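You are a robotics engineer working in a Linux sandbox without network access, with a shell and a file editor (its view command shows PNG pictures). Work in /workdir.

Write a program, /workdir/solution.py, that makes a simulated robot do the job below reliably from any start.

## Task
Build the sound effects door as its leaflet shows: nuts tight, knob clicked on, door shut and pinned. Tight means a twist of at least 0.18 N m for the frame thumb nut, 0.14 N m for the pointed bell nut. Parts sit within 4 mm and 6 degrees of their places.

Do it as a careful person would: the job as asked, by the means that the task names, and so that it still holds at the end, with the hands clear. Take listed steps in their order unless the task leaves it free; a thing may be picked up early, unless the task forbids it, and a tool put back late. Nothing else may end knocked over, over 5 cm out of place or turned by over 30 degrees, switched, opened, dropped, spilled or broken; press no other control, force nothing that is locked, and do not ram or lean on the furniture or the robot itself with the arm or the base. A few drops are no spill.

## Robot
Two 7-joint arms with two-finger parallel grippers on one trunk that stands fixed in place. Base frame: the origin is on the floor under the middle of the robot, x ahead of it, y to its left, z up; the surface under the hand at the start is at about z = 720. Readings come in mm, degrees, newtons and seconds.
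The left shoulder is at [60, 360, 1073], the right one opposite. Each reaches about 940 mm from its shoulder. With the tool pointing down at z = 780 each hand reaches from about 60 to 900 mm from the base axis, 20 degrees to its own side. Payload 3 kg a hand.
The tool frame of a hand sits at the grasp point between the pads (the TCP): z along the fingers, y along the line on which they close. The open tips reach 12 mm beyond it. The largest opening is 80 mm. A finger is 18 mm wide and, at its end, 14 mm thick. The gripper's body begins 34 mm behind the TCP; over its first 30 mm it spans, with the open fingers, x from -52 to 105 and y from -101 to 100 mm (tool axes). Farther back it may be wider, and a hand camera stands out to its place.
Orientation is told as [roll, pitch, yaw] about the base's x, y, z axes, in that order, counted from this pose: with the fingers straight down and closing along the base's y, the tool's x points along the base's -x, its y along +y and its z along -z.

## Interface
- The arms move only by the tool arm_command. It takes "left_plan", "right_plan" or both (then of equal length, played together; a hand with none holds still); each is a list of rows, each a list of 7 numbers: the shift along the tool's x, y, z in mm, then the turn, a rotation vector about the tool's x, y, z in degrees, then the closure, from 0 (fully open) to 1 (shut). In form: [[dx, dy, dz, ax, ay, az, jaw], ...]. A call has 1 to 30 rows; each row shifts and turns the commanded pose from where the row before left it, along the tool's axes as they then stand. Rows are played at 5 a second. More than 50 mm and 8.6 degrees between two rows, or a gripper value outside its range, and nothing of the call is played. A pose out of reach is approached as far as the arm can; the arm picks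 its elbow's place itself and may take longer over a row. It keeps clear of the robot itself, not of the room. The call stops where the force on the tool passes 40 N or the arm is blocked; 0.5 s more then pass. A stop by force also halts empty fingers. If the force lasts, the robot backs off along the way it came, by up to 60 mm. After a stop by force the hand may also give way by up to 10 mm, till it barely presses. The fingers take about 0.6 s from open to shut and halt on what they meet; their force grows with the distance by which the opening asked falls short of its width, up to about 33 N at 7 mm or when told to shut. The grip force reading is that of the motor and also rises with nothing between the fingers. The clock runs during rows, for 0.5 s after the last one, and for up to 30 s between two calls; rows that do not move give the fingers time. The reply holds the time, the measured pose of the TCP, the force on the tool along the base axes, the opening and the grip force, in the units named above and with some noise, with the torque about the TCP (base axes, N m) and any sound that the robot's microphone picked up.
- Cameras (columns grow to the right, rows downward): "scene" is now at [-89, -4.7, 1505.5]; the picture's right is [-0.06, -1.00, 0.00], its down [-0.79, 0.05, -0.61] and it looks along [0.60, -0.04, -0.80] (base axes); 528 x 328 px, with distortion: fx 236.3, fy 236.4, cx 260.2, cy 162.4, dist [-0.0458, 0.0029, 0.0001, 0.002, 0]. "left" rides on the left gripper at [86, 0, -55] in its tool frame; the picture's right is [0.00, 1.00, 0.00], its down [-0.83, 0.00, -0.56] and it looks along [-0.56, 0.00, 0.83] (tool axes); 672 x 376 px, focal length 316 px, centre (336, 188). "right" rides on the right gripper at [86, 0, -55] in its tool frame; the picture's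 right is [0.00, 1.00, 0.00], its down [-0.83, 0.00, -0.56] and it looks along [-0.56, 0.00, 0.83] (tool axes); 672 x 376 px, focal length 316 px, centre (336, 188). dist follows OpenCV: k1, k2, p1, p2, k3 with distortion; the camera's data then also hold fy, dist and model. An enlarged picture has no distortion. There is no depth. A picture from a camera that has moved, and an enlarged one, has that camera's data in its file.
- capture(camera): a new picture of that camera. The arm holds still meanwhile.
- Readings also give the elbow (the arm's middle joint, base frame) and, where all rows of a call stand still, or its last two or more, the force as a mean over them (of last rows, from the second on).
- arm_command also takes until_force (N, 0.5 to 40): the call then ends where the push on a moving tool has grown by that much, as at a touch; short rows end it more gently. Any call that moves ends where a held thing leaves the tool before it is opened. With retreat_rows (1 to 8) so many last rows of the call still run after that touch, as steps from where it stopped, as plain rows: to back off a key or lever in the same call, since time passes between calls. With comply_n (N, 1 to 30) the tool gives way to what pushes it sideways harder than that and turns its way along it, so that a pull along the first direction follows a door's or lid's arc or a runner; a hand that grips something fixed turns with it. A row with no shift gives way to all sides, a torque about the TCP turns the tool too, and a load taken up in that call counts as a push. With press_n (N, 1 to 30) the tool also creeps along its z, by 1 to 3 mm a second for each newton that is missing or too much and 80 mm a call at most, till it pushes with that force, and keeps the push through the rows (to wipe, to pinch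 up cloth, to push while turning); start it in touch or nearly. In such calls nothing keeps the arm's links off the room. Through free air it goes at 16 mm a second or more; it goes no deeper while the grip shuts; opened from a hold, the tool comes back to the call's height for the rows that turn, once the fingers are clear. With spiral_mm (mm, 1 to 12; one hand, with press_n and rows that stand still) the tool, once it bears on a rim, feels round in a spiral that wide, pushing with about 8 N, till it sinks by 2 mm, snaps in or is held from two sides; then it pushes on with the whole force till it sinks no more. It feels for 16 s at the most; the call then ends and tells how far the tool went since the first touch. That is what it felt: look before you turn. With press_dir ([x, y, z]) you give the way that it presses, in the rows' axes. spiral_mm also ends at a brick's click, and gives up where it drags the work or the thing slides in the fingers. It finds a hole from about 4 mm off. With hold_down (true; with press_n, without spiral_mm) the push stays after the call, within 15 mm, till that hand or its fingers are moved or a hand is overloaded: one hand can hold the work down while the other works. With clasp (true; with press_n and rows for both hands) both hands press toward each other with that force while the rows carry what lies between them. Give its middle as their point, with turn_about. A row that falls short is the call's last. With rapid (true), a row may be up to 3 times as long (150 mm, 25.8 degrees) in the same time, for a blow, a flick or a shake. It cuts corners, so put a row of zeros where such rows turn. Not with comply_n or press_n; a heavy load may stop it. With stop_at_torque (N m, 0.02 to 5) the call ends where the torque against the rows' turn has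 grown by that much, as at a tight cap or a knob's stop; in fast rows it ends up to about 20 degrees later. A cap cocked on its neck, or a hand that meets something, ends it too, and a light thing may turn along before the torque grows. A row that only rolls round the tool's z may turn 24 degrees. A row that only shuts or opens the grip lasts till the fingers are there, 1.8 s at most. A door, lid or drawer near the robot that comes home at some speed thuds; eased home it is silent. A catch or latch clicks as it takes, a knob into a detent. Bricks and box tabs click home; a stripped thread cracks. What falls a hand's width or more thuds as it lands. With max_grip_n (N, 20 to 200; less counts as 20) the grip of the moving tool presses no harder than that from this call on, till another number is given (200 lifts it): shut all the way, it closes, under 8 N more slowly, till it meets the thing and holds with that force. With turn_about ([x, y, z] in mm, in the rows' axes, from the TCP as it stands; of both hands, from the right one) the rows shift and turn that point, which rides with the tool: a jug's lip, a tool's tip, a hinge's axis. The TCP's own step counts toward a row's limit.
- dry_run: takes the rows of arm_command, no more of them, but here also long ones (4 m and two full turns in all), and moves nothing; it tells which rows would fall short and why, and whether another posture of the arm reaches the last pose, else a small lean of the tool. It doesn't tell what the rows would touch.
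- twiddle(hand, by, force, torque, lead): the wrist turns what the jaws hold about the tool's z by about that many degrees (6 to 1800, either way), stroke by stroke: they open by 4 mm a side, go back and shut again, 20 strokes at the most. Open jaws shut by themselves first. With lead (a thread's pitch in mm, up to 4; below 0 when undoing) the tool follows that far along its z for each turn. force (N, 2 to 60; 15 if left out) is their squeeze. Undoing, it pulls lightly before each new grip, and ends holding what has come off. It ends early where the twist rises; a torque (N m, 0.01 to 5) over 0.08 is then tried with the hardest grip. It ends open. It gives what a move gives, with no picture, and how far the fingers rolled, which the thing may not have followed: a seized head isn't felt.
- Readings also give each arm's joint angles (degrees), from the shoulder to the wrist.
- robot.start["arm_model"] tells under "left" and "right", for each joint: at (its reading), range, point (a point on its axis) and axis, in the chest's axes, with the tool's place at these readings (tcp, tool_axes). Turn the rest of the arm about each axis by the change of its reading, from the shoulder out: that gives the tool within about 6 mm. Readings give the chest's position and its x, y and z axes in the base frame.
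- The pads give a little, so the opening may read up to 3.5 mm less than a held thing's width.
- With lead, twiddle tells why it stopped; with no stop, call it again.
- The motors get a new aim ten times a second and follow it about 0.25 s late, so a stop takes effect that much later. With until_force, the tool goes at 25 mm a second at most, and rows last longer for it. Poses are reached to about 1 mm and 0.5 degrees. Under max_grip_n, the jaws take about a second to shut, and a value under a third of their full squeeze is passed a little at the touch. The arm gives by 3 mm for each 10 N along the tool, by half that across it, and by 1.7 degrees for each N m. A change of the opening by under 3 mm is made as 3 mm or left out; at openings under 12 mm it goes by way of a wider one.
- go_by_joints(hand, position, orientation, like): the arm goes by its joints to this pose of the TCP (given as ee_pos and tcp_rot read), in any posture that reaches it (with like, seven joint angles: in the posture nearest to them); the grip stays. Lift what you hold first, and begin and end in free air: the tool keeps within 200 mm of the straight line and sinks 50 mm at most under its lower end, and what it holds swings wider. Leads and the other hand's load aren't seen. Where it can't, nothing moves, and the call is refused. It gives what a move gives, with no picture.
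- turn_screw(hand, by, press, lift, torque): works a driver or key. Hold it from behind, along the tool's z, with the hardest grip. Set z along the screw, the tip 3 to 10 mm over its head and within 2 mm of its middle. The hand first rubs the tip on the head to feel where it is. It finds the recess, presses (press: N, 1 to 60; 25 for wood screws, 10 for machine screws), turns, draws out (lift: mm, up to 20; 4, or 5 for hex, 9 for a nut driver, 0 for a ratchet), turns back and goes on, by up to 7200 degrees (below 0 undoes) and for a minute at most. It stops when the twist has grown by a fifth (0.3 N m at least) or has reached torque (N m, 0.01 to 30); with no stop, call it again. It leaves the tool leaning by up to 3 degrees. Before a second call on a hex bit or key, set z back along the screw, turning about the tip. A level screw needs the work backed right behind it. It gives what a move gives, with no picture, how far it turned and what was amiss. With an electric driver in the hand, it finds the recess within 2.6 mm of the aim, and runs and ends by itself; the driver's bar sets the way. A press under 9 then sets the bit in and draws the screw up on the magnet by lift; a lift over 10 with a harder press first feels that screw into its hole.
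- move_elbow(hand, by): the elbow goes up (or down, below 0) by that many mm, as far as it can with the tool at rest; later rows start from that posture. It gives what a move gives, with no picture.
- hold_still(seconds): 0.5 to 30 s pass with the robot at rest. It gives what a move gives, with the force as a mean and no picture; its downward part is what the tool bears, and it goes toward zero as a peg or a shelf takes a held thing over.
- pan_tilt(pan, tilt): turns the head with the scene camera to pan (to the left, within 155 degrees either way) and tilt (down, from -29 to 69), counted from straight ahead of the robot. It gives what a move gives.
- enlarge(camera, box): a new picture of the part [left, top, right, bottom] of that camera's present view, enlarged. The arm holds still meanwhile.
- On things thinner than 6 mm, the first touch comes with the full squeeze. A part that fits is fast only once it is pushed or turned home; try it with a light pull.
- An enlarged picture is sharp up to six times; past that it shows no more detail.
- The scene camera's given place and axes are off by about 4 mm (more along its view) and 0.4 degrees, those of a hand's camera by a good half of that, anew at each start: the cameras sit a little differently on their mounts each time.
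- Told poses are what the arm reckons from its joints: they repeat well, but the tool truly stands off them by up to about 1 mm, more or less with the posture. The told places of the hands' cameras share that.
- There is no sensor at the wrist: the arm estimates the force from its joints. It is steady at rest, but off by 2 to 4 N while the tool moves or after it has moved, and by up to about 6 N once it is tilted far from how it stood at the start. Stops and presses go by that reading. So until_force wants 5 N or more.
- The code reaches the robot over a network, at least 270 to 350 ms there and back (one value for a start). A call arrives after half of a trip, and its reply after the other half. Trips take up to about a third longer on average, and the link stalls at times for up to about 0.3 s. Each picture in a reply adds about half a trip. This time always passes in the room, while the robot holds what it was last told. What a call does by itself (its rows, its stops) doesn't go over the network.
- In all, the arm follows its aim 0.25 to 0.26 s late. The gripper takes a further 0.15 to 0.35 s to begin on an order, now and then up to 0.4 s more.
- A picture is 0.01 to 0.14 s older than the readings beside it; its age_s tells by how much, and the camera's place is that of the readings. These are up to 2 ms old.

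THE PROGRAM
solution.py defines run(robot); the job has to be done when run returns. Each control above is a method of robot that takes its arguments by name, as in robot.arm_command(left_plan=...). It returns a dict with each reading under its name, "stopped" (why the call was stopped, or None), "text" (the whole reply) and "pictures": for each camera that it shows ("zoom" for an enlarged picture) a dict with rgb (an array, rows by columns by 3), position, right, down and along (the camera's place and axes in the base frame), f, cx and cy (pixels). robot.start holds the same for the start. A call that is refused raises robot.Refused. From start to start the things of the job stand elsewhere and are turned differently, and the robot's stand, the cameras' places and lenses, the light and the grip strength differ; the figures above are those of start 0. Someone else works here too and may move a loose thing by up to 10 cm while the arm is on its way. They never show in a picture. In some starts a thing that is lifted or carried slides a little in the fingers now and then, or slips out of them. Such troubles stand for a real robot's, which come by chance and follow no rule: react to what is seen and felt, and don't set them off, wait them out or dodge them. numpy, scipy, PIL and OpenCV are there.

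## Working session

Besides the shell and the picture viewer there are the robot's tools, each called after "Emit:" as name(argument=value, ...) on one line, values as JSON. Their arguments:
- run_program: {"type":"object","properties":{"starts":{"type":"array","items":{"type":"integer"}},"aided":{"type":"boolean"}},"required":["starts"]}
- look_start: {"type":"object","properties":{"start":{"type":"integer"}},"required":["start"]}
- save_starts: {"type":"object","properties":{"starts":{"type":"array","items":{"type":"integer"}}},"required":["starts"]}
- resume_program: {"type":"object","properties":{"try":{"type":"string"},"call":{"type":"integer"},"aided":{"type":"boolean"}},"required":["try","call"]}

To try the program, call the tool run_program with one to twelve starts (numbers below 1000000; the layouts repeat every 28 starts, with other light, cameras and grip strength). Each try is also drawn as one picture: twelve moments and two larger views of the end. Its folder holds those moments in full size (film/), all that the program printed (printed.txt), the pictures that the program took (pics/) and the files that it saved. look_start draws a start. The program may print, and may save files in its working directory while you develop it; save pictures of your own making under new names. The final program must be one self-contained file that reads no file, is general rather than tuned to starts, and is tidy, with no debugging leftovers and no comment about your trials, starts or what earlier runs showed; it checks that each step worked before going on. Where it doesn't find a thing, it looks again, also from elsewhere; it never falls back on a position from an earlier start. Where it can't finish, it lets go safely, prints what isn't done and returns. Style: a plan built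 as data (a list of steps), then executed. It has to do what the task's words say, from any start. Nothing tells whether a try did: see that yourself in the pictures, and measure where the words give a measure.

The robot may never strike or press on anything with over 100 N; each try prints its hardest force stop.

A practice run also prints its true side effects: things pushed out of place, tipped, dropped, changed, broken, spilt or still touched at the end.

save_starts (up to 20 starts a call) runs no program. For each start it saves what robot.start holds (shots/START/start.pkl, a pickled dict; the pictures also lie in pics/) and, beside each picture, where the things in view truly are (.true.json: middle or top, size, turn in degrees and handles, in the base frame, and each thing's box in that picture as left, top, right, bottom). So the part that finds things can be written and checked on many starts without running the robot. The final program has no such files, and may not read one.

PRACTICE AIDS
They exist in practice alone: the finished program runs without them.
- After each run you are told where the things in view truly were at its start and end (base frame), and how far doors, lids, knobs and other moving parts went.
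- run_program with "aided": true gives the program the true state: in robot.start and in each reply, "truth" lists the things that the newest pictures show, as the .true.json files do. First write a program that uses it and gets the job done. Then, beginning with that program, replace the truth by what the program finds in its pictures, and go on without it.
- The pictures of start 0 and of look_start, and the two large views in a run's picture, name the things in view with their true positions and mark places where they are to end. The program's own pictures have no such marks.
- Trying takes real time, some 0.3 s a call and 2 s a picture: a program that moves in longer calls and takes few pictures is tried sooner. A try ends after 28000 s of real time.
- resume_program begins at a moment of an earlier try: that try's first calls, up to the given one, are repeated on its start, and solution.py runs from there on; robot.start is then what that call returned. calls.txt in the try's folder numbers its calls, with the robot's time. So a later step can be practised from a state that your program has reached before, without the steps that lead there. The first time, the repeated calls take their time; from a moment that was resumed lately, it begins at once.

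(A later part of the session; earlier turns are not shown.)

Emit:
run_program(starts=[14,15,16,17,18,19,20,21,22,23,24,25], aided=true)

```text
start 14: the program ran to its end; ended at 1773 s after 563 calls; force stops 0; side effects: none; picture: runs/029_start14/film.png
truly, at the start (base frame, mm): door plinth middle [622.0, 147.0, 740.0], turned -117.0 degrees; hinge post middle [694.0, 306.0, 741.0], turned -135.0 degrees; latch post middle [426.0, 23.0, 745.0], turned -132.0 degrees; small door middle [578.0, -117.0, 806.0], turned -147.0 degrees; lintel middle [471.0, 56.0, 746.0], turned -46.0 degrees; bell dome middle [862.0, 195.0, 729.0], turned 117.0 degrees; locking pin middle [700.0, 19.0, 727.0], turned 31.0 degrees; china door knob middle [502.0, 242.0, 733.0], turned -60.0 degrees; frame thumb nut middle [560.0, 290.0, 727.0], turned 173.0 degrees; frame thumb nut middle [827.0, 323.0, 727.0], turned -144.0 degrees; pointed bell nut middle [484.0, -114.0, 731.0], turned -103.0 degrees; slotted door rest middle [585.0, -125.0, 732.0], turned -147.0 degrees; door leaflet middle [931.0, -39.0, 853.0], turned -145.0 degrees
truly, at the end (base frame, mm): door plinth middle [622.0, 147.0, 740.0], turned -117.0 degrees; hinge post middle [662.0, 205.0, 842.0], turned -117.0 degrees; latch post middle [597.0, 87.0, 842.0], turned -117.0 degrees; small door middle [618.0, 147.0, 842.0], turned -118.0 degrees; lintel middle [637.0, 141.0, 951.0], turned 64.0 degrees; bell dome middle [637.0, 140.0, 957.0], turned -177.0 degrees; locking pin middle [581.0, 95.0, 859.0], turned 147.0 degrees; china door knob middle [595.0, 127.0, 821.0], turned -118.0 degrees; frame thumb nut middle [605.0, 78.0, 951.0], turned 147.0 degrees; frame thumb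 nut middle [668.0, 202.0, 950.0], turned -112.0 degrees; pointed bell nut middle [637.0, 141.0, 978.0], turned -73.0 degrees
[64] Trouble with the step 'pin the door': the right hand has not got the pin.
[80] Trouble with the step 'pin the door': the pin is not where it was.
[538] Trouble with the step 'tighten the bell nut': the bell nut is not home.
[563] The door is built, shut and pinned.

start 15: the program ran to its end; ended at 16 s after 14 calls; force stops 0; side effects: none; picture: runs/029_start15/film.png
truly, at the start (base frame, mm): door plinth middle [680.0, 40.0, 740.0], turned -135.0 degrees; hinge post middle [760.0, 192.0, 741.0], turned -135.0 degrees; latch post middle [481.0, -120.0, 745.0], turned -152.0 degrees; small door middle [625.0, -225.0, 806.0], turned -142.0 degrees; lintel middle [543.0, -56.0, 746.0], turned -43.0 degrees; bell dome middle [777.0, 265.0, 729.0], turned -38.0 degrees; locking pin middle [537.0, 52.0, 727.0], turned -8.0 degrees; china door knob middle [552.0, 185.0, 733.0], turned -153.0 degrees; frame thumb nut middle [494.0, 105.0, 727.0], turned 137.0 degrees; frame thumb nut middle [631.0, 229.0, 727.0], turned 142.0 degrees; pointed bell nut middle [610.0, 155.0, 731.0], turned 158.0 degrees; slotted door rest middle [633.0, -233.0, 732.0], turned -142.0 degrees; pin block middle [824.0, 11.0, 735.0], turned -135.0 degrees; door leaflet middle [954.0, -95.0, 853.0], turned -145.0 degrees
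truly, at the end (base frame, mm): door plinth middle [680.0, 40.0, 740.0], turned -135.0 degrees; hinge post middle [760.0, 192.0, 741.0], turned -135.0 degrees; latch post middle [481.0, -120.0, 745.0], turned -152.0 degrees; small door middle [625.0, -225.0, 806.0], turned -142.0 degrees; lintel middle [543.0, -56.0, 746.0], turned -43.0 degrees; bell dome middle [777.0, 265.0, 729.0], turned -38.0 degrees; locking pin middle [537.0, 52.0, 727.0], turned -8.0 degrees; china door knob middle [552.0, 185.0, 733.0], turned -153.0 degrees; frame thumb nut middle [494.0, 105.0, 727.0], turned 137.0 degrees; frame thumb nut middle [631.0, 229.0, 727.0], turned 142.0 degrees; pointed bell nut middle [610.0, 155.0, 731.0], turned 158.0 degrees
  [10] REFUSED enlarge: -2.9162539107199876 is not a number from 0 to 328
[10] Trouble with finding the kit: enlarge was refused: -2.9162539107199876 is not a number from 0 to 328.
  [14] REFUSED enlarge: -2.9162539107199876 is not a number from 0 to 328
[14] Trouble with finding the kit: enlarge was refused: -2.9162539107199876 is not a number from 0 to 328.
[14] Stopping: the kit is not found.
[14] Not done: stand the hinge post in its socket; stand the latch post in its socket; hang the door; click the knob on; shut the door; pin the door;

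start 16: the program did not end by itself; ended at 1499 s after 685 calls; force stops 0; side effects: none; picture: runs/029_start16/film.png
truly, at the start (base frame, mm): door plinth middle [631.0, 137.0, 740.0], turned 38.0 degrees; hinge post middle [745.0, 288.0, 741.0], turned -131.0 degrees; latch post middle [429.0, -8.0, 745.0], turned -152.0 degrees; small door middle [584.0, -98.0, 806.0], turned -118.0 degrees; lintel middle [491.0, 53.0, 746.0], turned -45.0 degrees; bell dome middle [718.0, 17.0, 729.0], turned -32.0 degrees; locking pin middle [711.0, 399.0, 727.0], turned 58.0 degrees; china door knob middle [879.0, 197.0, 733.0], turned 66.0 degrees; frame thumb nut middle [573.0, 230.0, 727.0], turned 34.0 degrees; frame thumb nut middle [578.0, 352.0, 727.0], turned -37.0 degrees; pointed bell nut middle [539.0, 307.0, 731.0], turned 4.0 degrees; door leaflet middle [857.0, -105.0, 853.0], turned -143.0 degrees; slotted door rest middle [594.0, -102.0, 732.0], turned -118.0 degrees; pin block middle [788.0, 117.0, 735.0], turned -135.0 degrees
truly, at the end (base frame, mm): door plinth middle [631.0, 137.0, 740.0], turned 38.0 degrees; hinge post middle [571.0, 100.0, 842.0], turned 38.0 degrees; latch post middle [679.0, 181.0, 842.0], turned 38.0 degrees; small door middle [635.0, 136.0, 841.0], turned 39.0 degrees; lintel middle [491.0, 53.0, 746.0], turned -45.0 degrees; bell dome middle [718.0, 17.0, 729.0], turned -32.0 degrees; locking pin middle [440.0, 231.0, 727.0], turned -45.0 degrees; frame thumb nut middle [573.0, 230.0, 727.0], turned 34.0 degrees; frame thumb nut middle [578.0, 352.0, 727.0], turned -37.0 degrees; pointed bell nut middle [539.0, 307.0, 731.0], turned 4.0 degrees

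start 17: the program ran to its end; ended at 16 s after 14 calls; force stops 0; side effects: none; picture: runs/029_start17/film.png
truly, at the start (base frame, mm): door plinth middle [641.0, 94.0, 740.0], turned -131.0 degrees; hinge post middle [713.0, 267.0, 741.0], turned -145.0 degrees; latch post middle [422.0, -37.0, 745.0], turned -133.0 degrees; small door middle [543.0, -165.0, 806.0], turned -128.0 degrees; lintel middle [438.0, 41.0, 746.0], turned 138.0 degrees; bell dome middle [854.0, 141.0, 729.0], turned -7.0 degrees; locking pin middle [686.0, -117.0, 727.0], turned 162.0 degrees; china door knob middle [588.0, 247.0, 733.0], turned 135.0 degrees; frame thumb nut middle [530.0, 179.0, 727.0], turned -153.0 degrees; frame thumb nut middle [807.0, 292.0, 727.0], turned 174.0 degrees; pointed bell nut middle [714.0, -49.0, 731.0], turned -126.0 degrees; slotted door rest middle [553.0, -171.0, 732.0], turned -128.0 degrees
truly, at the end (base frame, mm): door plinth middle [641.0, 94.0, 740.0], turned -131.0 degrees; hinge post middle [713.0, 267.0, 741.0], turned -145.0 degrees; latch post middle [422.0, -37.0, 745.0], turned -133.0 degrees; small door middle [543.0, -165.0, 806.0], turned -128.0 degrees; lintel middle [438.0, 41.0, 746.0], turned 138.0 degrees; bell dome middle [854.0, 141.0, 729.0], turned -7.0 degrees; locking pin middle [686.0, -117.0, 727.0], turned 162.0 degrees; china door knob middle [588.0, 247.0, 733.0], turned 135.0 degrees; frame thumb nut middle [530.0, 179.0, 727.0], turned -153.0 degrees; frame thumb nut middle [807.0, 292.0, 727.0], turned 174.0 degrees; pointed bell nut middle [714.0, -49.0, 731.0], turned -126.0 degrees
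  [10] REFUSED enlarge: -3.4300129870999925 is not a number from 0 to 328
[10] Trouble with finding the kit: enlarge was refused: -3.4300129870999925 is not a number from 0 to 328.
  [14] REFUSED enlarge: -3.4300129870999925 is not a number from 0 to 328
[14] Trouble with finding the kit: enlarge was refused: -3.4300129870999925 is not a number from 0 to 328.
[14] Stopping: the kit is not found.
[14] Not done: stand the hinge post in its socket; stand the latch post in its socket; hang the door; click the knob on; shut the door; pin the door;

start 18: the program ran to its end; ended at 1469 s after 450 calls; force stops 0; side effects: none; picture: runs/029_start18/film.png
truly, at the start (base frame, mm): door plinth middle [625.0, 143.0, 740.0], turned -123.0 degrees; hinge post middle [757.0, 246.0, 741.0], turned -139.0 degrees; latch post middle [429.0, -2.0, 745.0], turned -135.0 degrees; small door middle [559.0, -107.0, 806.0], turned -144.0 degrees; lintel middle [470.0, 54.0, 746.0], turned -49.0 degrees; bell dome middle [865.0, 364.0, 729.0], turned -57.0 degrees; locking pin middle [452.0, 160.0, 727.0], turned -20.0 degrees; china door knob middle [726.0, 362.0, 733.0], turned 86.0 degrees; frame thumb nut middle [453.0, 231.0, 727.0], turned -61.0 degrees; frame thumb nut middle [667.0, -55.0, 727.0], turned 117.0 degrees; pointed bell nut middle [617.0, 392.0, 731.0], turned -125.0 degrees; slotted door rest middle [567.0, -114.0, 732.0], turned -144.0 degrees; door leaflet middle [821.0, -152.0, 853.0], turned -135.0 degrees
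truly, at the end (base frame, mm): door plinth middle [625.0, 142.0, 740.0], turned -123.0 degrees; hinge post middle [671.0, 196.0, 842.0], turned -124.0 degrees; latch post middle [593.0, 85.0, 841.0], turned -124.0 degrees; small door middle [621.0, 143.0, 842.0], turned -124.0 degrees; lintel middle [639.0, 134.0, 951.0], turned 56.0 degrees; bell dome middle [639.0, 134.0, 957.0], turned -119.0 degrees; china door knob middle [596.0, 126.0, 821.0], turned 56.0 degrees; frame thumb nut middle [677.0, 192.0, 950.0], turned 0.0 degrees; frame thumb nut middle [600.0, 75.0, 950.0], turned -169.0 degrees; pointed bell nut middle [639.0, 134.0, 978.0], turned 172.0 degrees
[450] The door is built, shut and pinned.

start 19: the program ran to its end; ended at 924 s after 435 calls; force stops 0; side effects: none; picture: runs/029_start19/film.png
truly, at the start (base frame, mm): door plinth middle [660.0, 119.0, 740.0], turned -130.0 degrees; hinge post middle [810.0, 209.0, 741.0], turned -138.0 degrees; latch post middle [452.0, -36.0, 745.0], turned -126.0 degrees; small door middle [590.0, -134.0, 806.0], turned -132.0 degrees; lintel middle [532.0, 26.0, 746.0], turned -48.0 degrees; bell dome middle [772.0, 37.0, 729.0], turned -127.0 degrees; locking pin middle [702.0, -11.0, 727.0], turned -71.0 degrees; china door knob middle [927.0, 265.0, 733.0], turned -109.0 degrees; frame thumb nut middle [537.0, 214.0, 727.0], turned 38.0 degrees; frame thumb nut middle [693.0, 305.0, 727.0], turned -150.0 degrees; pointed bell nut middle [737.0, -55.0, 731.0], turned 114.0 degrees; slotted door rest middle [599.0, -140.0, 732.0], turned -132.0 degrees
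truly, at the end (base frame, mm): door plinth middle [660.0, 119.0, 740.0], turned -130.0 degrees; hinge post middle [712.0, 165.0, 842.0], turned -130.0 degrees; latch post middle [622.0, 65.0, 842.0], turned -131.0 degrees; small door middle [657.0, 118.0, 841.0], turned -130.0 degrees; lintel middle [532.0, 26.0, 746.0], turned -48.0 degrees; bell dome middle [755.0, 12.0, 729.0], turned -126.0 degrees; locking pin middle [702.0, -11.0, 727.0], turned -71.0 degrees; china door knob middle [630.0, 104.0, 820.0], turned 50.0 degrees; frame thumb nut middle [537.0, 214.0, 727.0], turned 38.0 degrees; frame thumb nut middle [693.0, 305.0, 727.0], turned -150.0 degrees; pointed bell nut middle [691.0, -300.0, 731.0], turned -6.0 degrees
[405] Trouble with the step 'pin the door': no hand reaches the pin.
[415] Trouble with the step 'pin the door': no hand reaches the pin.
[425] Trouble with the step 'pin the door': no hand reaches the pin.
[435] Trouble with the step 'pin the door': no hand reaches the pin.
[435] Stopping: the step 'pin the door' is given up.
[435] Not done: pin the door; lay the lintel on the posts; tighten a thumb nut on the hinge post; tighten a thumb nut on the latch post; put the dome

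start 20: the program ran to its end; ended at 1642 s after 538 calls; force stops 0; side effects: none; picture: runs/029_start20/film.png
truly, at the start (base frame, mm): door plinth middle [633.0, -2.0, 740.0], turned -132.0 degrees; hinge post middle [779.0, 99.0, 741.0], turned -125.0 degrees; latch post middle [457.0, -150.0, 745.0], turned -134.0 degrees; small door middle [610.0, -263.0, 806.0], turned -149.0 degrees; lintel middle [520.0, -123.0, 746.0], turned -46.0 degrees; bell dome middle [824.0, 244.0, 729.0], turned 8.0 degrees; locking pin middle [534.0, 163.0, 727.0], turned -77.0 degrees; china door knob middle [641.0, 201.0, 733.0], turned -90.0 degrees; frame thumb nut middle [327.0, -40.0, 727.0], turned 93.0 degrees; frame thumb nut middle [544.0, 97.0, 727.0], turned 169.0 degrees; pointed bell nut middle [417.0, 10.0, 731.0], turned 51.0 degrees; slotted door rest middle [616.0, -272.0, 732.0], turned -149.0 degrees; pin block middle [788.0, -25.0, 735.0], turned -135.0 degrees
truly, at the end (base frame, mm): door plinth middle [633.0, -2.0, 740.0], turned -132.0 degrees; hinge post middle [687.0, 43.0, 842.0], turned -132.0 degrees; latch post middle [594.0, -54.0, 842.0], turned -132.0 degrees; small door middle [629.0, -1.0, 842.0], turned -133.0 degrees; lintel middle [645.0, -13.0, 951.0], turned -131.0 degrees; bell dome middle [646.0, -13.0, 957.0], turned -168.0 degrees; locking pin middle [580.0, -43.0, 859.0], turned 41.0 degrees; china door knob middle [602.0, -15.0, 821.0], turned -133.0 degrees; frame thumb nut middle [599.0, -65.0, 950.0], turned 75.0 degrees; frame thumb nut middle [692.0, 39.0, 951.0], turned -126.0 degrees; pointed bell nut middle [645.0, -13.0, 978.0], turned 100.0 degrees
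[386] Trouble with the step 'put the dome on': the left arm was stopped: stopped in row 10 (left hand): the held thing left the tool; the commanded po
[472] Trouble with the step 'tighten the bell nut': the left arm was stopped: stopped in row 7 (left hand): the held thing left the tool; the commande
[538] The door is built, shut and pinned.

start 21: the program ran to its end; ended at 15 s after 14 calls; force stops 0; side effects: none; picture: runs/029_start21/film.png
truly, at the start (base frame, mm): door plinth middle [639.0, 163.0, 740.0], turned 124.0 degrees; hinge post middle [728.0, 369.0, 741.0], turned -132.0 degrees; latch post middle [403.0, 73.0, 745.0], turned -131.0 degrees; small door middle [554.0, -34.0, 806.0], turned -116.0 degrees; lintel middle [492.0, 124.0, 746.0], turned -49.0 degrees; bell dome middle [746.0, 249.0, 729.0], turned -151.0 degrees; locking pin middle [587.0, 351.0, 727.0], turned -147.0 degrees; china door knob middle [478.0, 317.0, 733.0], turned -92.0 degrees; frame thumb nut middle [567.0, 412.0, 727.0], turned 21.0 degrees; frame thumb nut middle [722.0, 510.0, 727.0], turned 176.0 degrees; pointed bell nut middle [630.0, 401.0, 731.0], turned -138.0 degrees; slotted door rest middle [565.0, -37.0, 732.0], turned -116.0 degrees
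truly, at the end (base frame, mm): door plinth middle [639.0, 163.0, 740.0], turned 124.0 degrees; hinge post middle [728.0, 369.0, 741.0], turned -132.0 degrees; latch post middle [403.0, 73.0, 745.0], turned -131.0 degrees; small door middle [554.0, -34.0, 806.0], turned -116.0 degrees; lintel middle [492.0, 124.0, 746.0], turned -49.0 degrees; bell dome middle [746.0, 249.0, 729.0], turned -151.0 degrees; locking pin middle [587.0, 351.0, 727.0], turned -147.0 degrees; china door knob middle [478.0, 317.0, 733.0], turned -92.0 degrees; frame thumb nut middle [567.0, 412.0, 727.0], turned 21.0 degrees; frame thumb nut middle [722.0, 510.0, 727.0], turned 176.0 degrees; pointed bell nut middle [630.0, 401.0, 731.0], turned -138.0 degrees
  [10] REFUSED enlarge: -0.11912116153997943 is not a number from 0 to 328
[10] Trouble with finding the kit: enlarge was refused: -0.11912116153997943 is not a number from 0 to 328.
  [14] REFUSED enlarge: -0.11912116153997943 is not a number from 0 to 328
[14] Trouble with finding the kit: enlarge was refused: -0.11912116153997943 is not a number from 0 to 328.
[14] Stopping: the kit is not found.
[14] Not done: stand the hinge post in its socket; stand the latch post in its socket; hang the door; click the knob on; shut the door; pin the door;

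start 22: the program ran to its end; ended at 2164 s after 852 calls; force stops 0; side effects: none; picture: runs/029_start22/film.png
truly, at the start (base frame, mm): door plinth middle [633.0, 104.0, 740.0], turned -128.0 degrees; hinge post middle [750.0, 261.0, 741.0], turned -151.0 degrees; latch post middle [420.0, -27.0, 745.0], turned -133.0 degrees; small door middle [575.0, -186.0, 806.0], turned -134.0 degrees; lintel middle [506.0, -11.0, 746.0], turned -36.0 degrees; bell dome middle [899.0, 161.0, 729.0], turned -172.0 degrees; locking pin middle [753.0, -18.0, 727.0], turned 117.0 degrees; china door knob middle [438.0, 126.0, 733.0], turned -113.0 degrees; frame thumb nut middle [572.0, 214.0, 727.0], turned 130.0 degrees; frame thumb nut middle [386.0, -74.0, 727.0], turned -32.0 degrees; pointed bell nut middle [700.0, -82.0, 731.0], turned 59.0 degrees; slotted door rest middle [584.0, -192.0, 732.0], turned -134.0 degrees; pin block middle [788.0, 46.0, 735.0], turned -135.0 degrees; yellow jumper plug middle [962.0, 254.0, 727.0], turned -135.0 degrees
truly, at the end (base frame, mm): door plinth middle [633.0, 104.0, 740.0], turned -128.0 degrees; hinge post middle [683.0, 153.0, 842.0], turned -128.0 degrees; latch post middle [597.0, 49.0, 842.0], turned -128.0 degrees; small door middle [629.0, 104.0, 842.0], turned -128.0 degrees; lintel middle [646.0, 94.0, 952.0], turned 53.0 degrees; bell dome middle [921.0, 156.0, 729.0], turned -167.0 degrees; china door knob middle [604.0, 88.0, 821.0], turned -128.0 degrees; frame thumb nut middle [603.0, 39.0, 951.0], turned -155.0 degrees; frame thumb nut middle [688.0, 149.0, 950.0], turned 65.0 degrees; pointed bell nut middle [639.0, -300.0, 731.0], turned 150.0 degrees
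[822] Trouble with the step 'put the dome on': no hand reaches the dome.
[832] Trouble with the step 'put the dome on': no hand reaches the dome.
[842] Trouble with the step 'put the dome on': no hand reaches the dome.
[852] Trouble with the step 'put the dome on': no hand reaches the dome.
[852] Stopping: the step 'put the dome on' is given up.
[852] Not done: put the dome on; tighten the bell nut.

start 23: the program ran to its end; ended at 1677 s after 543 calls; force stops 0; side effects: none; picture: runs/029_start23/film.png
truly, at the start (base frame, mm): door plinth middle [634.0, 101.0, 740.0], turned -128.0 degrees; hinge post middle [784.0, 169.0, 741.0], turned -137.0 degrees; latch post middle [383.0, -42.0, 745.0], turned -118.0 degrees; small door middle [580.0, -136.0, 806.0], turned -143.0 degrees; lintel middle [487.0, -14.0, 746.0], turned -44.0 degrees; bell dome middle [892.0, 169.0, 729.0], turned 52.0 degrees; locking pin middle [670.0, -83.0, 727.0], turned -133.0 degrees; china door knob middle [606.0, 237.0, 733.0], turned -128.0 degrees; frame thumb nut middle [496.0, 173.0, 727.0], turned -136.0 degrees; frame thumb nut middle [445.0, 153.0, 727.0], turned -148.0 degrees; pointed bell nut middle [742.0, 28.0, 731.0], turned -104.0 degrees; door leaflet middle [830.0, -173.0, 853.0], turned -143.0 degrees; slotted door rest middle [588.0, -144.0, 732.0], turned -143.0 degrees
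truly, at the end (base frame, mm): door plinth middle [634.0, 101.0, 740.0], turned -128.0 degrees; hinge post middle [684.0, 150.0, 842.0], turned -128.0 degrees; latch post middle [597.0, 46.0, 842.0], turned -129.0 degrees; small door middle [630.0, 102.0, 842.0], turned -129.0 degrees; lintel middle [646.0, 91.0, 951.0], turned 52.0 degrees; bell dome middle [646.0, 92.0, 957.0], turned -83.0 degrees; china door knob middle [604.0, 86.0, 821.0], turned -123.0 degrees; frame thumb nut middle [689.0, 146.0, 950.0], turned -107.0 degrees; frame thumb nut middle [603.0, 36.0, 950.0], turned -77.0 degrees; pointed bell nut middle [646.0, 91.0, 978.0], turned -90.0 degrees
[283] Trouble with the step 'pin the door': the right arm was stopped: stopped in row 12 (right hand): the held thing left the tool; the commanded pos
[543] The door is built, shut and pinned.

start 24: the program ran to its end; ended at 1633 s after 497 calls; force stops 0; side effects: none; picture: runs/029_start24/film.png
truly, at the start (base frame, mm): door plinth middle [591.0, 208.0, 740.0], turned -136.0 degrees; hinge post middle [668.0, 383.0, 741.0], turned -134.0 degrees; latch post middle [409.0, 53.0, 745.0], turned -136.0 degrees; small door middle [523.0, -80.0, 806.0], turned -149.0 degrees; lintel middle [436.0, 104.0, 746.0], turned -46.0 degrees; bell dome middle [616.0, 55.0, 729.0], turned -17.0 degrees; china door knob middle [885.0, 212.0, 733.0], turned 146.0 degrees; frame thumb nut middle [717.0, 418.0, 727.0], turned 42.0 degrees; frame thumb nut middle [735.0, 208.0, 727.0], turned 155.0 degrees; pointed bell nut middle [481.0, 310.0, 731.0], turned -50.0 degrees; slotted door rest middle [530.0, -89.0, 732.0], turned -149.0 degrees; door leaflet middle [823.0,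 -73.0, 853.0], turned -140.0 degrees; pin block middle [753.0, 152.0, 735.0], turned -135.0 degrees
truly, at the end (base frame, mm): door plinth middle [591.0, 208.0, 740.0], turned -136.0 degrees; hinge post middle [647.0, 250.0, 842.0], turned -136.0 degrees; latch post middle [548.0, 159.0, 841.0], turned -136.0 degrees; small door middle [587.0, 209.0, 842.0], turned -137.0 degrees; lintel middle [603.0, 196.0, 951.0], turned 44.0 degrees; bell dome middle [602.0, 196.0, 957.0], turned 118.0 degrees; locking pin middle [535.0, 171.0, 859.0], turned 20.0 degrees; china door knob middle [559.0, 198.0, 821.0], turned 43.0 degrees; frame thumb nut middle [552.0, 148.0, 950.0], turned -107.0 degrees; frame thumb nut middle [652.0, 245.0, 950.0], turned -125.0 degrees; pointed bell nut middle [603.0, 196.0, 978.0], turned -43.0 degrees
[497] The door is built, shut and pinned.

start 25: the program ran to its end; ended at 1693 s after 570 calls; force stops 0; side effects: none; picture: runs/029_start25/film.png
truly, at the start (base frame, mm): door plinth middle [649.0, 155.0, 740.0], turned -128.0 degrees; hinge post middle [724.0, 298.0, 741.0], turned -135.0 degrees; latch post middle [384.0, 19.0, 745.0], turned -125.0 degrees; small door middle [609.0, -62.0, 806.0], turned -128.0 degrees; lintel middle [496.0, 27.0, 746.0], turned -41.0 degrees; bell dome middle [541.0, 270.0, 729.0], turned 33.0 degrees; locking pin middle [761.0, 57.0, 727.0], turned 45.0 degrees; china door knob middle [837.0, 273.0, 733.0], turned 51.0 degrees; frame thumb nut middle [410.0, 196.0, 727.0], turned -58.0 degrees; frame thumb nut middle [547.0, 356.0, 727.0], turned -158.0 degrees; pointed bell nut middle [480.0, 175.0, 731.0], turned 52.0 degrees; slotted door rest middle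 [619.0, -68.0, 732.0], turned -128.0 degrees; door leaflet middle [826.0, -108.0, 853.0], turned -128.0 degrees; pin block middle [788.0, 117.0, 735.0], turned -135.0 degrees
truly, at the end (base frame, mm): door plinth middle [649.0, 155.0, 740.0], turned -128.0 degrees; hinge post middle [699.0, 204.0, 842.0], turned -127.0 degrees; latch post middle [613.0, 100.0, 841.0], turned -128.0 degrees; small door middle [645.0, 156.0, 842.0], turned -128.0 degrees; lintel middle [663.0, 145.0, 951.0], turned 53.0 degrees; bell dome middle [663.0, 146.0, 957.0], turned 120.0 degrees; locking pin middle [599.0, 110.0, 859.0], turned 68.0 degrees; china door knob middle [619.0, 140.0, 821.0], turned -128.0 degrees; frame thumb nut middle [704.0, 200.0, 950.0], turned 31.0 degrees; frame thumb nut middle [619.0, 90.0, 950.0], turned -113.0 degrees; pointed bell nut middle [663.0, 145.0, 978.0], turned 77.0 degrees
[295] Trouble with the step 'pin the door': the pin does not go into the hasp.
[387] Trouble with the step 'tighten a thumb nut on the hinge post': the left hand has not got the first nut.
[401] Trouble with the step 'tighten a thumb nut on the hinge post': the first nut is not where it was.
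[570] The door is built, shut and pinned.
```

```bash
cd /workdir; ls runs/029_start16; cat runs/029_start16/printed.txt | tail -5; tail -12 runs/029_start16/calls.txt | cut -c1-200; awk '{print $3}' runs/029_start16/calls.txt | sort | uniq -c; ls runs/029_start16/pics | tail -3; ls runs/029_start16/pics | wc -l; ls -la --time-style=full-iso runs/029_start16/ | head -12
```

```text
calls.txt
film
film.png
pics
printed.txt
solution.py
674 1491.0 s enlarge
675 1491.5 s enlarge
676 1494.1 s pan_tilt
677 1494.4 s enlarge
678 1494.9 s enlarge
679 1495.4 s enlarge
680 1495.9 s enlarge
681 1496.5 s enlarge
682 1496.9 s enlarge
683 1497.4 s enlarge
684 1497.9 s enlarge
685 1498.5 s enlarge
    685 s
736_zoom.png
737_zoom.json
737_zoom.png
812
total 2048
drwxr-xr-x  4 agent agent    4096 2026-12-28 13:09:48.238050143 +0000 .
drwxr-xr-x 69 agent agent    4096 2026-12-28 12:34:04.358146423 +0000 ..
-rw-r--r--  1 agent agent   14871 1970-01-01 00:00:00.000000000 +0000 calls.txt
drwxr-xr-x  2 agent agent    4096 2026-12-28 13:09:48.154050147 +0000 film
-rw-r--r--  1 agent agent 1881387 1970-01-01 00:00:00.000000000 +0000 film.png
drwxr-xr-x  2 agent agent   36864 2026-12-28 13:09:14.286051668 +0000 pics
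-rw-r--r--  1 agent agent       0 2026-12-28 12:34:04.623072971 +0000 printed.txt
-rw-r--r--  1 agent agent  142170 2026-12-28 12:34:04.270920369 +0000 solution.py
```

View /workdir/runs/029_start16/film.png

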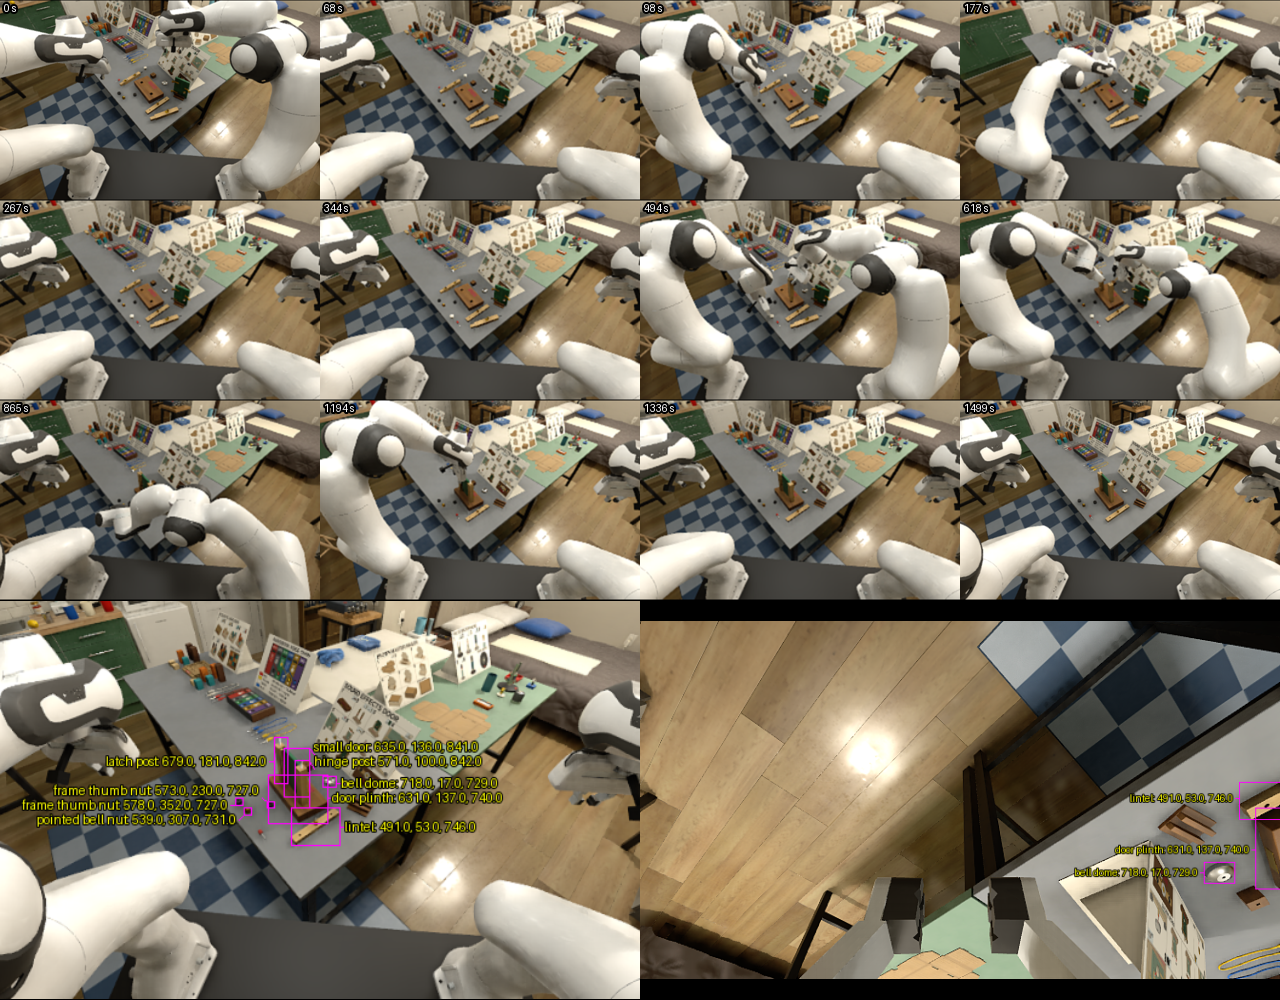

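```bash
cd /workdir; awk '{c=substr($4,1,1); if($4=="arm_command")c="A"; if(c!=p){printf "%s%s ",p,(n>1?n:""); n=0; if(NR-l>40){printf "[%d %ds] ",$1,$2; l=NR}}; p=c; n++}' runs/029_start16/calls.txt | fold -w 220; ls runs/029_start16/pics/*.png | sed 's/.*\///; s/.png//' | grep -v zoom | tr '\n' ' ' | sed 's/_left/l/g; s/_right/r/g; s/_scene/s/g'; free -g; cat /sys/fs/cgroup/memory.max 2>/dev/null
```

```text
 A2 p e9 A c A c A c e2 A3 c A c e2 A3 c A c A c A c A c [41 115s] A c A p e9 A3 c e A4 c e A2 g c e A4 c e A2 c e A4 [84 239s] c e A c e A4 c e A p e9 p e9 A2 c A p e9 [130 307s] A c e A c e A2 c A p e9 p e9 A2 c A p e9
 [174 390s] A c A c A2 c A4 c A c A2 c A6 c A4 g c2 A2 c e c e A2 c e [215 499s] A4 c e c e A4 c A4 c A2 c A2 c A6 c A3 g c2 A2 c e [256 597s] c e A2 c e A4 c e c e A5 g c A2 p e9 p e9 [299 676s] A2 c A p e9 A2 c A2 c A4
 c A4 c A3 c2 A2 c e2 A [340 794s] c e2 A2 c e2 A5 c e2 c e2 A2 g A3 g c e A4 c e A3 g c2 A2 [382 892s] c e c e A3 g c e A19 c e c e A3 c e A7 [427 1001s] g p e9 p e9 A2 c A g c A p e9 p e9 [475 1077s] A c A c A c A c A 
c A c A c A c A p e9 A3 c e A2 p e9 [519 1177s] p e9 A c A c A p e9 p e9 A c A c A c [560 1259s] A c A c A c A c A c A p e9 p e9 A c A c A p e9 [606 1347s] p e9 A c A c A c A c A c A c A c A c A p e9 p e9 [653 1439s] A c
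 e A c e A7 p e9 p 000l 000r 000s 017l 020l 022l 031r 034r 042l 044l 047l 049l 052l 054l 072l 079l 085l 092l 097l 104l 107l 114l 141l 155l 158l 163l 189l 203l 205l 209l 214l 216l 220r 227r 234r 235l 238r 240l 245l 251r 253l 260r 265r 268r 272l 279l 285l 286r 289l 291r 295r 302l 304r 312l 338l 353r 357r 362l 367l 372l 373r 376l 380r 385r 393l 397r 407r 414r 420r 421l 424r 426l 433l 454r 457l 462r 495l 498l 522l 524l 526l 528l 530l 532l 535l 537l 552r 578l 580l 603l 605l 607l 610l 612l 614l 616l 618l 641l 643l 667l 669l 671l 673l 675l 677l 680l 682l 705l 708l                total        used        free      shared  buff/cache   available
Mem:               3           0           3           0           0           3
Swap:              0           0           0
```

```bash
cd /workdir; cat > dev/pp.py <<'EOF'
import sys,glob,cv2,numpy as np
d=glob.glob(f'/workdir/runs/{sys.argv[1]}*')[0]; ims=[]
for n in sys.argv[3:]:
    f=glob.glob(f'{d}/pics/{int(n):03d}_*.png')[0]; im=cv2.resize(cv2.imread(f),(448,251)); cv2.putText(im,f.split('/')[-1][:-4],(3,14),0,.5,(0,0,255),1); ims.append(im)
k=int(sys.argv[2]); ims+=[0*ims[0]]*(-len(ims)%k)
cv2.imwrite('/workdir/v/a.png',np.vstack([np.hstack(ims[i:i+k]) for i in range(0,len(ims),k)]))
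EOF
python3 dev/pp.py 029_start16 3 407 421 425 427 428 434 454 457 462 552 705 709
```

```text
Traceback (most recent call last):
  File "/workdir/dev/pp.py", line 4, in <module>
    f=glob.glob(f'{d}/pics/{int(n):03d}_*.png')[0]; im=cv2.resize(cv2.imread(f),(448,251)); cv2.putText(im,f.split('/')[-1][:-4],(3,14),0,.5,(0,0,255),1); ims.append(im)
      ~~~~~~~~~~~~~~~~~~~~~~~~~~~~~~~~~~~~~~~~~^^^
IndexError: list index out of range
```

View /workdir/v/a.png

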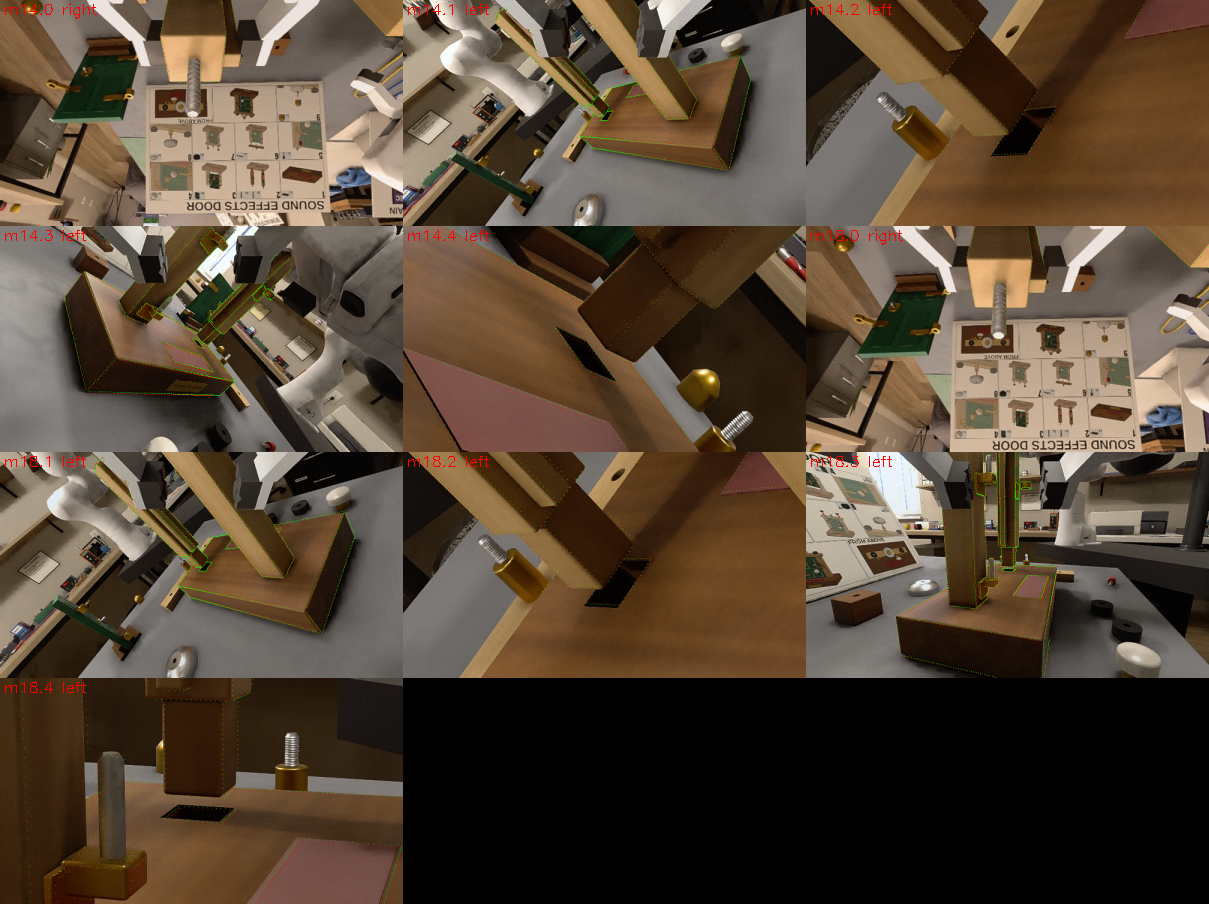

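```bash
cd /workdir; sed -i "s|f=glob.glob(f'{d}/pics/{int(n):03d}_\*.png')\[0\]|f=min(glob.glob(f'{d}/pics/*.png'),key=lambda f:abs(int(f.split('/')[-1].split('_')[0])-int(n)-.1))|" dev/pp.py; python3 dev/pp.py 029_start16 3 407 421 424 426 433 454 457 462 495 552 705 708 && echo ok
```

```text
ok
```

View /workdir/v/a.png

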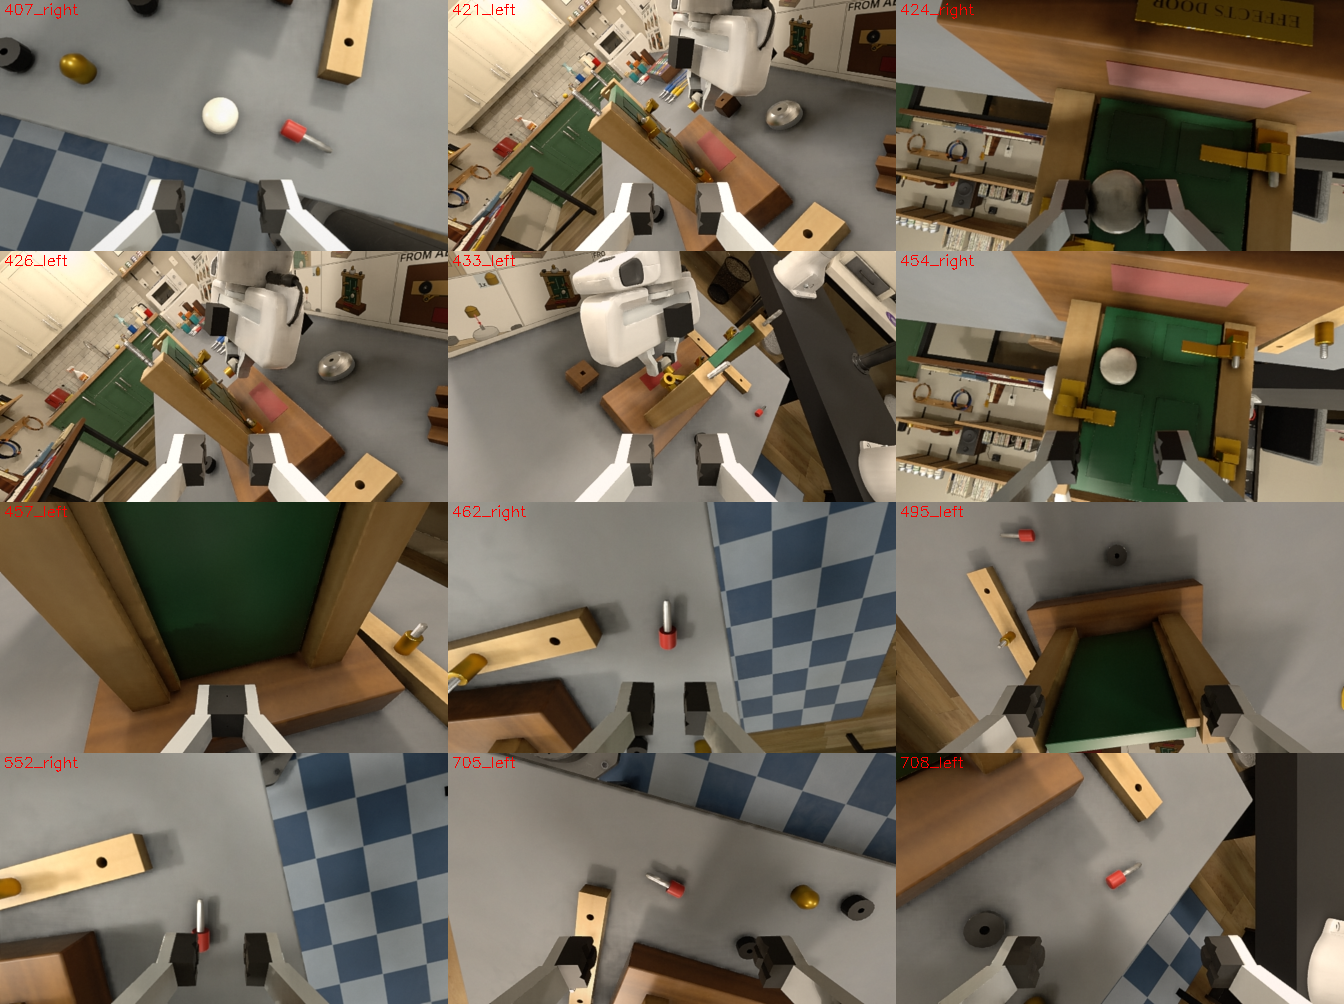

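```bash
cd /workdir; cut -c1-210 runs/029_start14/log.txt | sed -n '21,42p'; echo ...; cut -c1-210 runs/029_start14/log.txt | tail -22; echo; grep -n "fetch\|Trouble\|EXAM\|^==" runs/029_start19/log.txt | cut -c1-170 | head -24
```

```text
lenses [-4.5 0.4 2.6 0.4 0.2 -0.3] [0.9 0.8 1.1 -0.1 0.0 -0.1] [-4.1 -8.4 5.1 -0.2 -0.1 0.2] clutter 2416
  fetch pin r90 1.3
  [59] m0 r2 pin 0.95 
[64] Trouble with the step 'pin the door': the right hand has not got the pin.
== recover 64 call 64 t=197 cpu=68
  [75] m1 s1 plinth 0.98 
  fetch pin r115 0.4
  [80] m2 r2 pin 0.06 UNSEEN
[80] Trouble with the step 'pin the door': the pin is not where it was.
== recover 80 call 80 t=226 cpu=74
  [92] m3 s1 plinth 0.96 
  [102] f20 scene pin 0.95/0.61 [657.9 -41.9 725.7] [651.0, -38.0, 727.0] yaw 48.0 tilt 90
  [106] f21 right pin 0.82/0.67 [656.1 -41.4 726.8] [651.0, -38.0, 727.0] yaw 48.0 tilt 90
  [110] f22 right pin 0.95/0.68 [656.6 -41.5 726.0] [651.0, -38.0, 727.0] yaw 48.0 tilt 90
  [111] x0 EXAMINE pin 0.92 rest [656.5 -40.8 726.6] up [ 1.  0. -0.] | rival 0.42 rest [662.0 -42.6 734.4] up [ 0.  0. -1.] | true [651.0, -38.0, 727.0] yaw 48.0 tilt 90 4s
  fetch first nut l14 0.4
  [118] m4 l2 first nut 0.94 [6.4 5.5 -0.0 -0.0 0.0 -3.2] 
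  [124] m5 l2 first nut* 0.88 [-0.4 -2.2 0.3 -0.1 0.2 0.0] 
  [127] m6 l2 first nut* 0.86 
  [129] arm_command left F=[2.3, 1.9, 0.2] z=736.5 w=24.6 stopped=stopped in row 9 (left hand): the force on the tool changed by as much as was asked; the commanded pose now li
  [133] m7 l2 first nut 0.90 [1.7 -0.2 -0.1 -0.0 0.0 2.1] 
  fetch dome l14 0.4
...
  seat error [-0.4 0.2 -0.2 -0.1 0.0 -180.0] [637.0, 141.0, 957.0] yaw -177.0 tilt 0
== fit bell nut call 505 t=1498 cpu=253
  fetch bell nut l0 0.6
  [509] m63 l2 bell nut 0.83 [0.3 -1.5 -0.1 0.0 -0.0 -0.0] 
  [515] m64 l2 bell nut* 0.71 [-3.4 -1.5 5.4 1.0 -0.5 -0.1] 
  [519] m65 l2 bell nut* 0.84 [3.0 -0.4 -2.4 0.6 -0.5 0.2] | plinth 0.99 [4.4 0.3 -0.6 -0.0 0.1 0.1] | latch post 0.53 [4.4 0.3 -1.7 0.1 -0.9 -0.1] | door 0.86 [4.5 0.2 -1.1 -0.4 0.3 0.2] | knob 0.50 [-3.7 -2.5
  [525] m66 l4 bell nut* 0.87 [-0.2 -0.4 -0.3 -0.6 1.3 0.0] | latch post 0.48 | knob 0.44 [-0.9 0.4 0.1 1.2 -0.2 -0.3] | second nut 0.44 [0.5 1.0 -0.5 -0.9 0.1 -0.1] 
  [527] arm_command left F=[2.3, 0.2, 1.5] z=988.2 w=21.1 stopped=stopped in row 7 (left hand): the force on the tool changed by as much as was asked; the commanded pose now li
  height 5.7
  [531] twiddle left F=[2.7, 1.3, 0.3] z=983.3 w=34.3 stopped= fingers rolled: 1080.0 strokes: 7
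  [532] twiddle left F=[2.1, 0.2, 0.9] z=980.0 w=34.3 stopped= fingers rolled: 930.0 strokes: 6
  [533] twiddle left F=[1.8, 1.9, 1.0] z=979.2 w=34.3 stopped=the twist at the wrist rose to the torque asked for fingers rolled: 135.0 strokes: 3
  [538] m67 l3 bell nut 0.56 [-0.4 -0.1 -4.1 2.1 4.9 -0.3] | plinth 1.00 [-2.5 -5.3 1.5 -0.1 0.1 -0.1] | latch post 0.56 [-2.3 -5.7 0.8 -3.6 0.8 0.6] | door 1.00 [-2.0 -6.0 3.4 0.1 0.1 -0.4] | lintel 0.32 [-1.8
[538] Trouble with the step 'tighten the bell nut': the bell nut is not home.
== recover 538 call 538 t=1707 cpu=266
  [550] m68 s1 plinth 0.97 [1.3 1.8 0.6 0.2 -0.2 -0.1] | door 0.80 [1.2 1.9 -0.1 -0.4 -0.7 0.2] | bell nut 0.68 [-1.3 3.0 3.1 -2.9 -2.6 0.3] 
  [554] m69 l2 bell nut 0.67 [4.4 -3.0 -4.1 0.4 -0.0 0.1] | plinth 1.00 [1.5 3.0 -1.2 -0.1 0.1 0.3] | door 0.73 [1.7 3.6 -2.6 -0.4 0.0 0.9] | second nut 0.52 [-4.0 2.1 4.9 -0.6 -0.1 1.2] 
  [556] twiddle left F=[2.2, 1.7, -1.2] z=979.0 w=33.9 stopped=the twist at the wrist rose to the torque asked for fingers rolled: 2.0 strokes: 2
  [562] m70 l2 bell nut 0.85 [-0.4 2.6 -2.0 1.2 0.0 0.0] | plinth 0.99 [-1.6 0.1 -0.7 -0.0 -0.0 -0.3] | door 0.83 [-2.0 -0.3 -0.9 0.8 0.6 -0.8] 
  seat error [-0.5 -0.3 -0.5 0.5 1.3 90.0] [637.0, 141.0, 978.0] yaw -73.0 tilt 0
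[563] The door is built, shut and pinned.
== end call 563 t=1773 cpu=273

22:  fetch knob l35 1.3
28:  fetch dome r14 1.0
31:[87] Trouble with the step 'put the dome on': the right hand has not got the dome.
32:== recover 87 call 87 t=263 cpu=85
34:  fetch dome r14 1.2
36:[103] Trouble with the step 'put the dome on': the dome is not where it was.
37:== recover 103 call 103 t=292 cpu=90
42:  [133] x0 EXAMINE dome 0.96 rest [754.8 13.1 729.5] up [-0.  0.  1.] | rival 0.70 rest [754.9 13.1 728.8] up [ 0.  0. -1.] | true [755.0, 12.0, 729.0] yaw -126.0 tilt
44:  fetch bell nut r14 1.4
50:== fit hinge post call 158 t=397 cpu=107
51:  fetch hinge post l90@75>r105@150>l70@76 2.8
66:== fit latch post call 217 t=538 cpu=113
67:  fetch latch post l90@45>r45@153 1.3
71:[228] Trouble with the step 'stand the latch post in its socket': go_by_joints was refused: it found no way there; nothing moved.
72:== recover 228 call 228 t=565 cpu=115
75:  fetch latch post l90@45>r45@153 1.2
85:== fit door call 279 t=672 cpu=121
86:  fetch door r15@149 0.2
94:== fit knob call 316 t=738 cpu=127
95:  fetch knob l25 1.9
104:== shut door call 363 t=839 cpu=135
105:== fit pin call 363 t=839 cpu=135
106:[363] Trouble with the step 'pin the door': no hand reaches the pin.
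107:== recover 363 call 363 t=839 cpu=138
```

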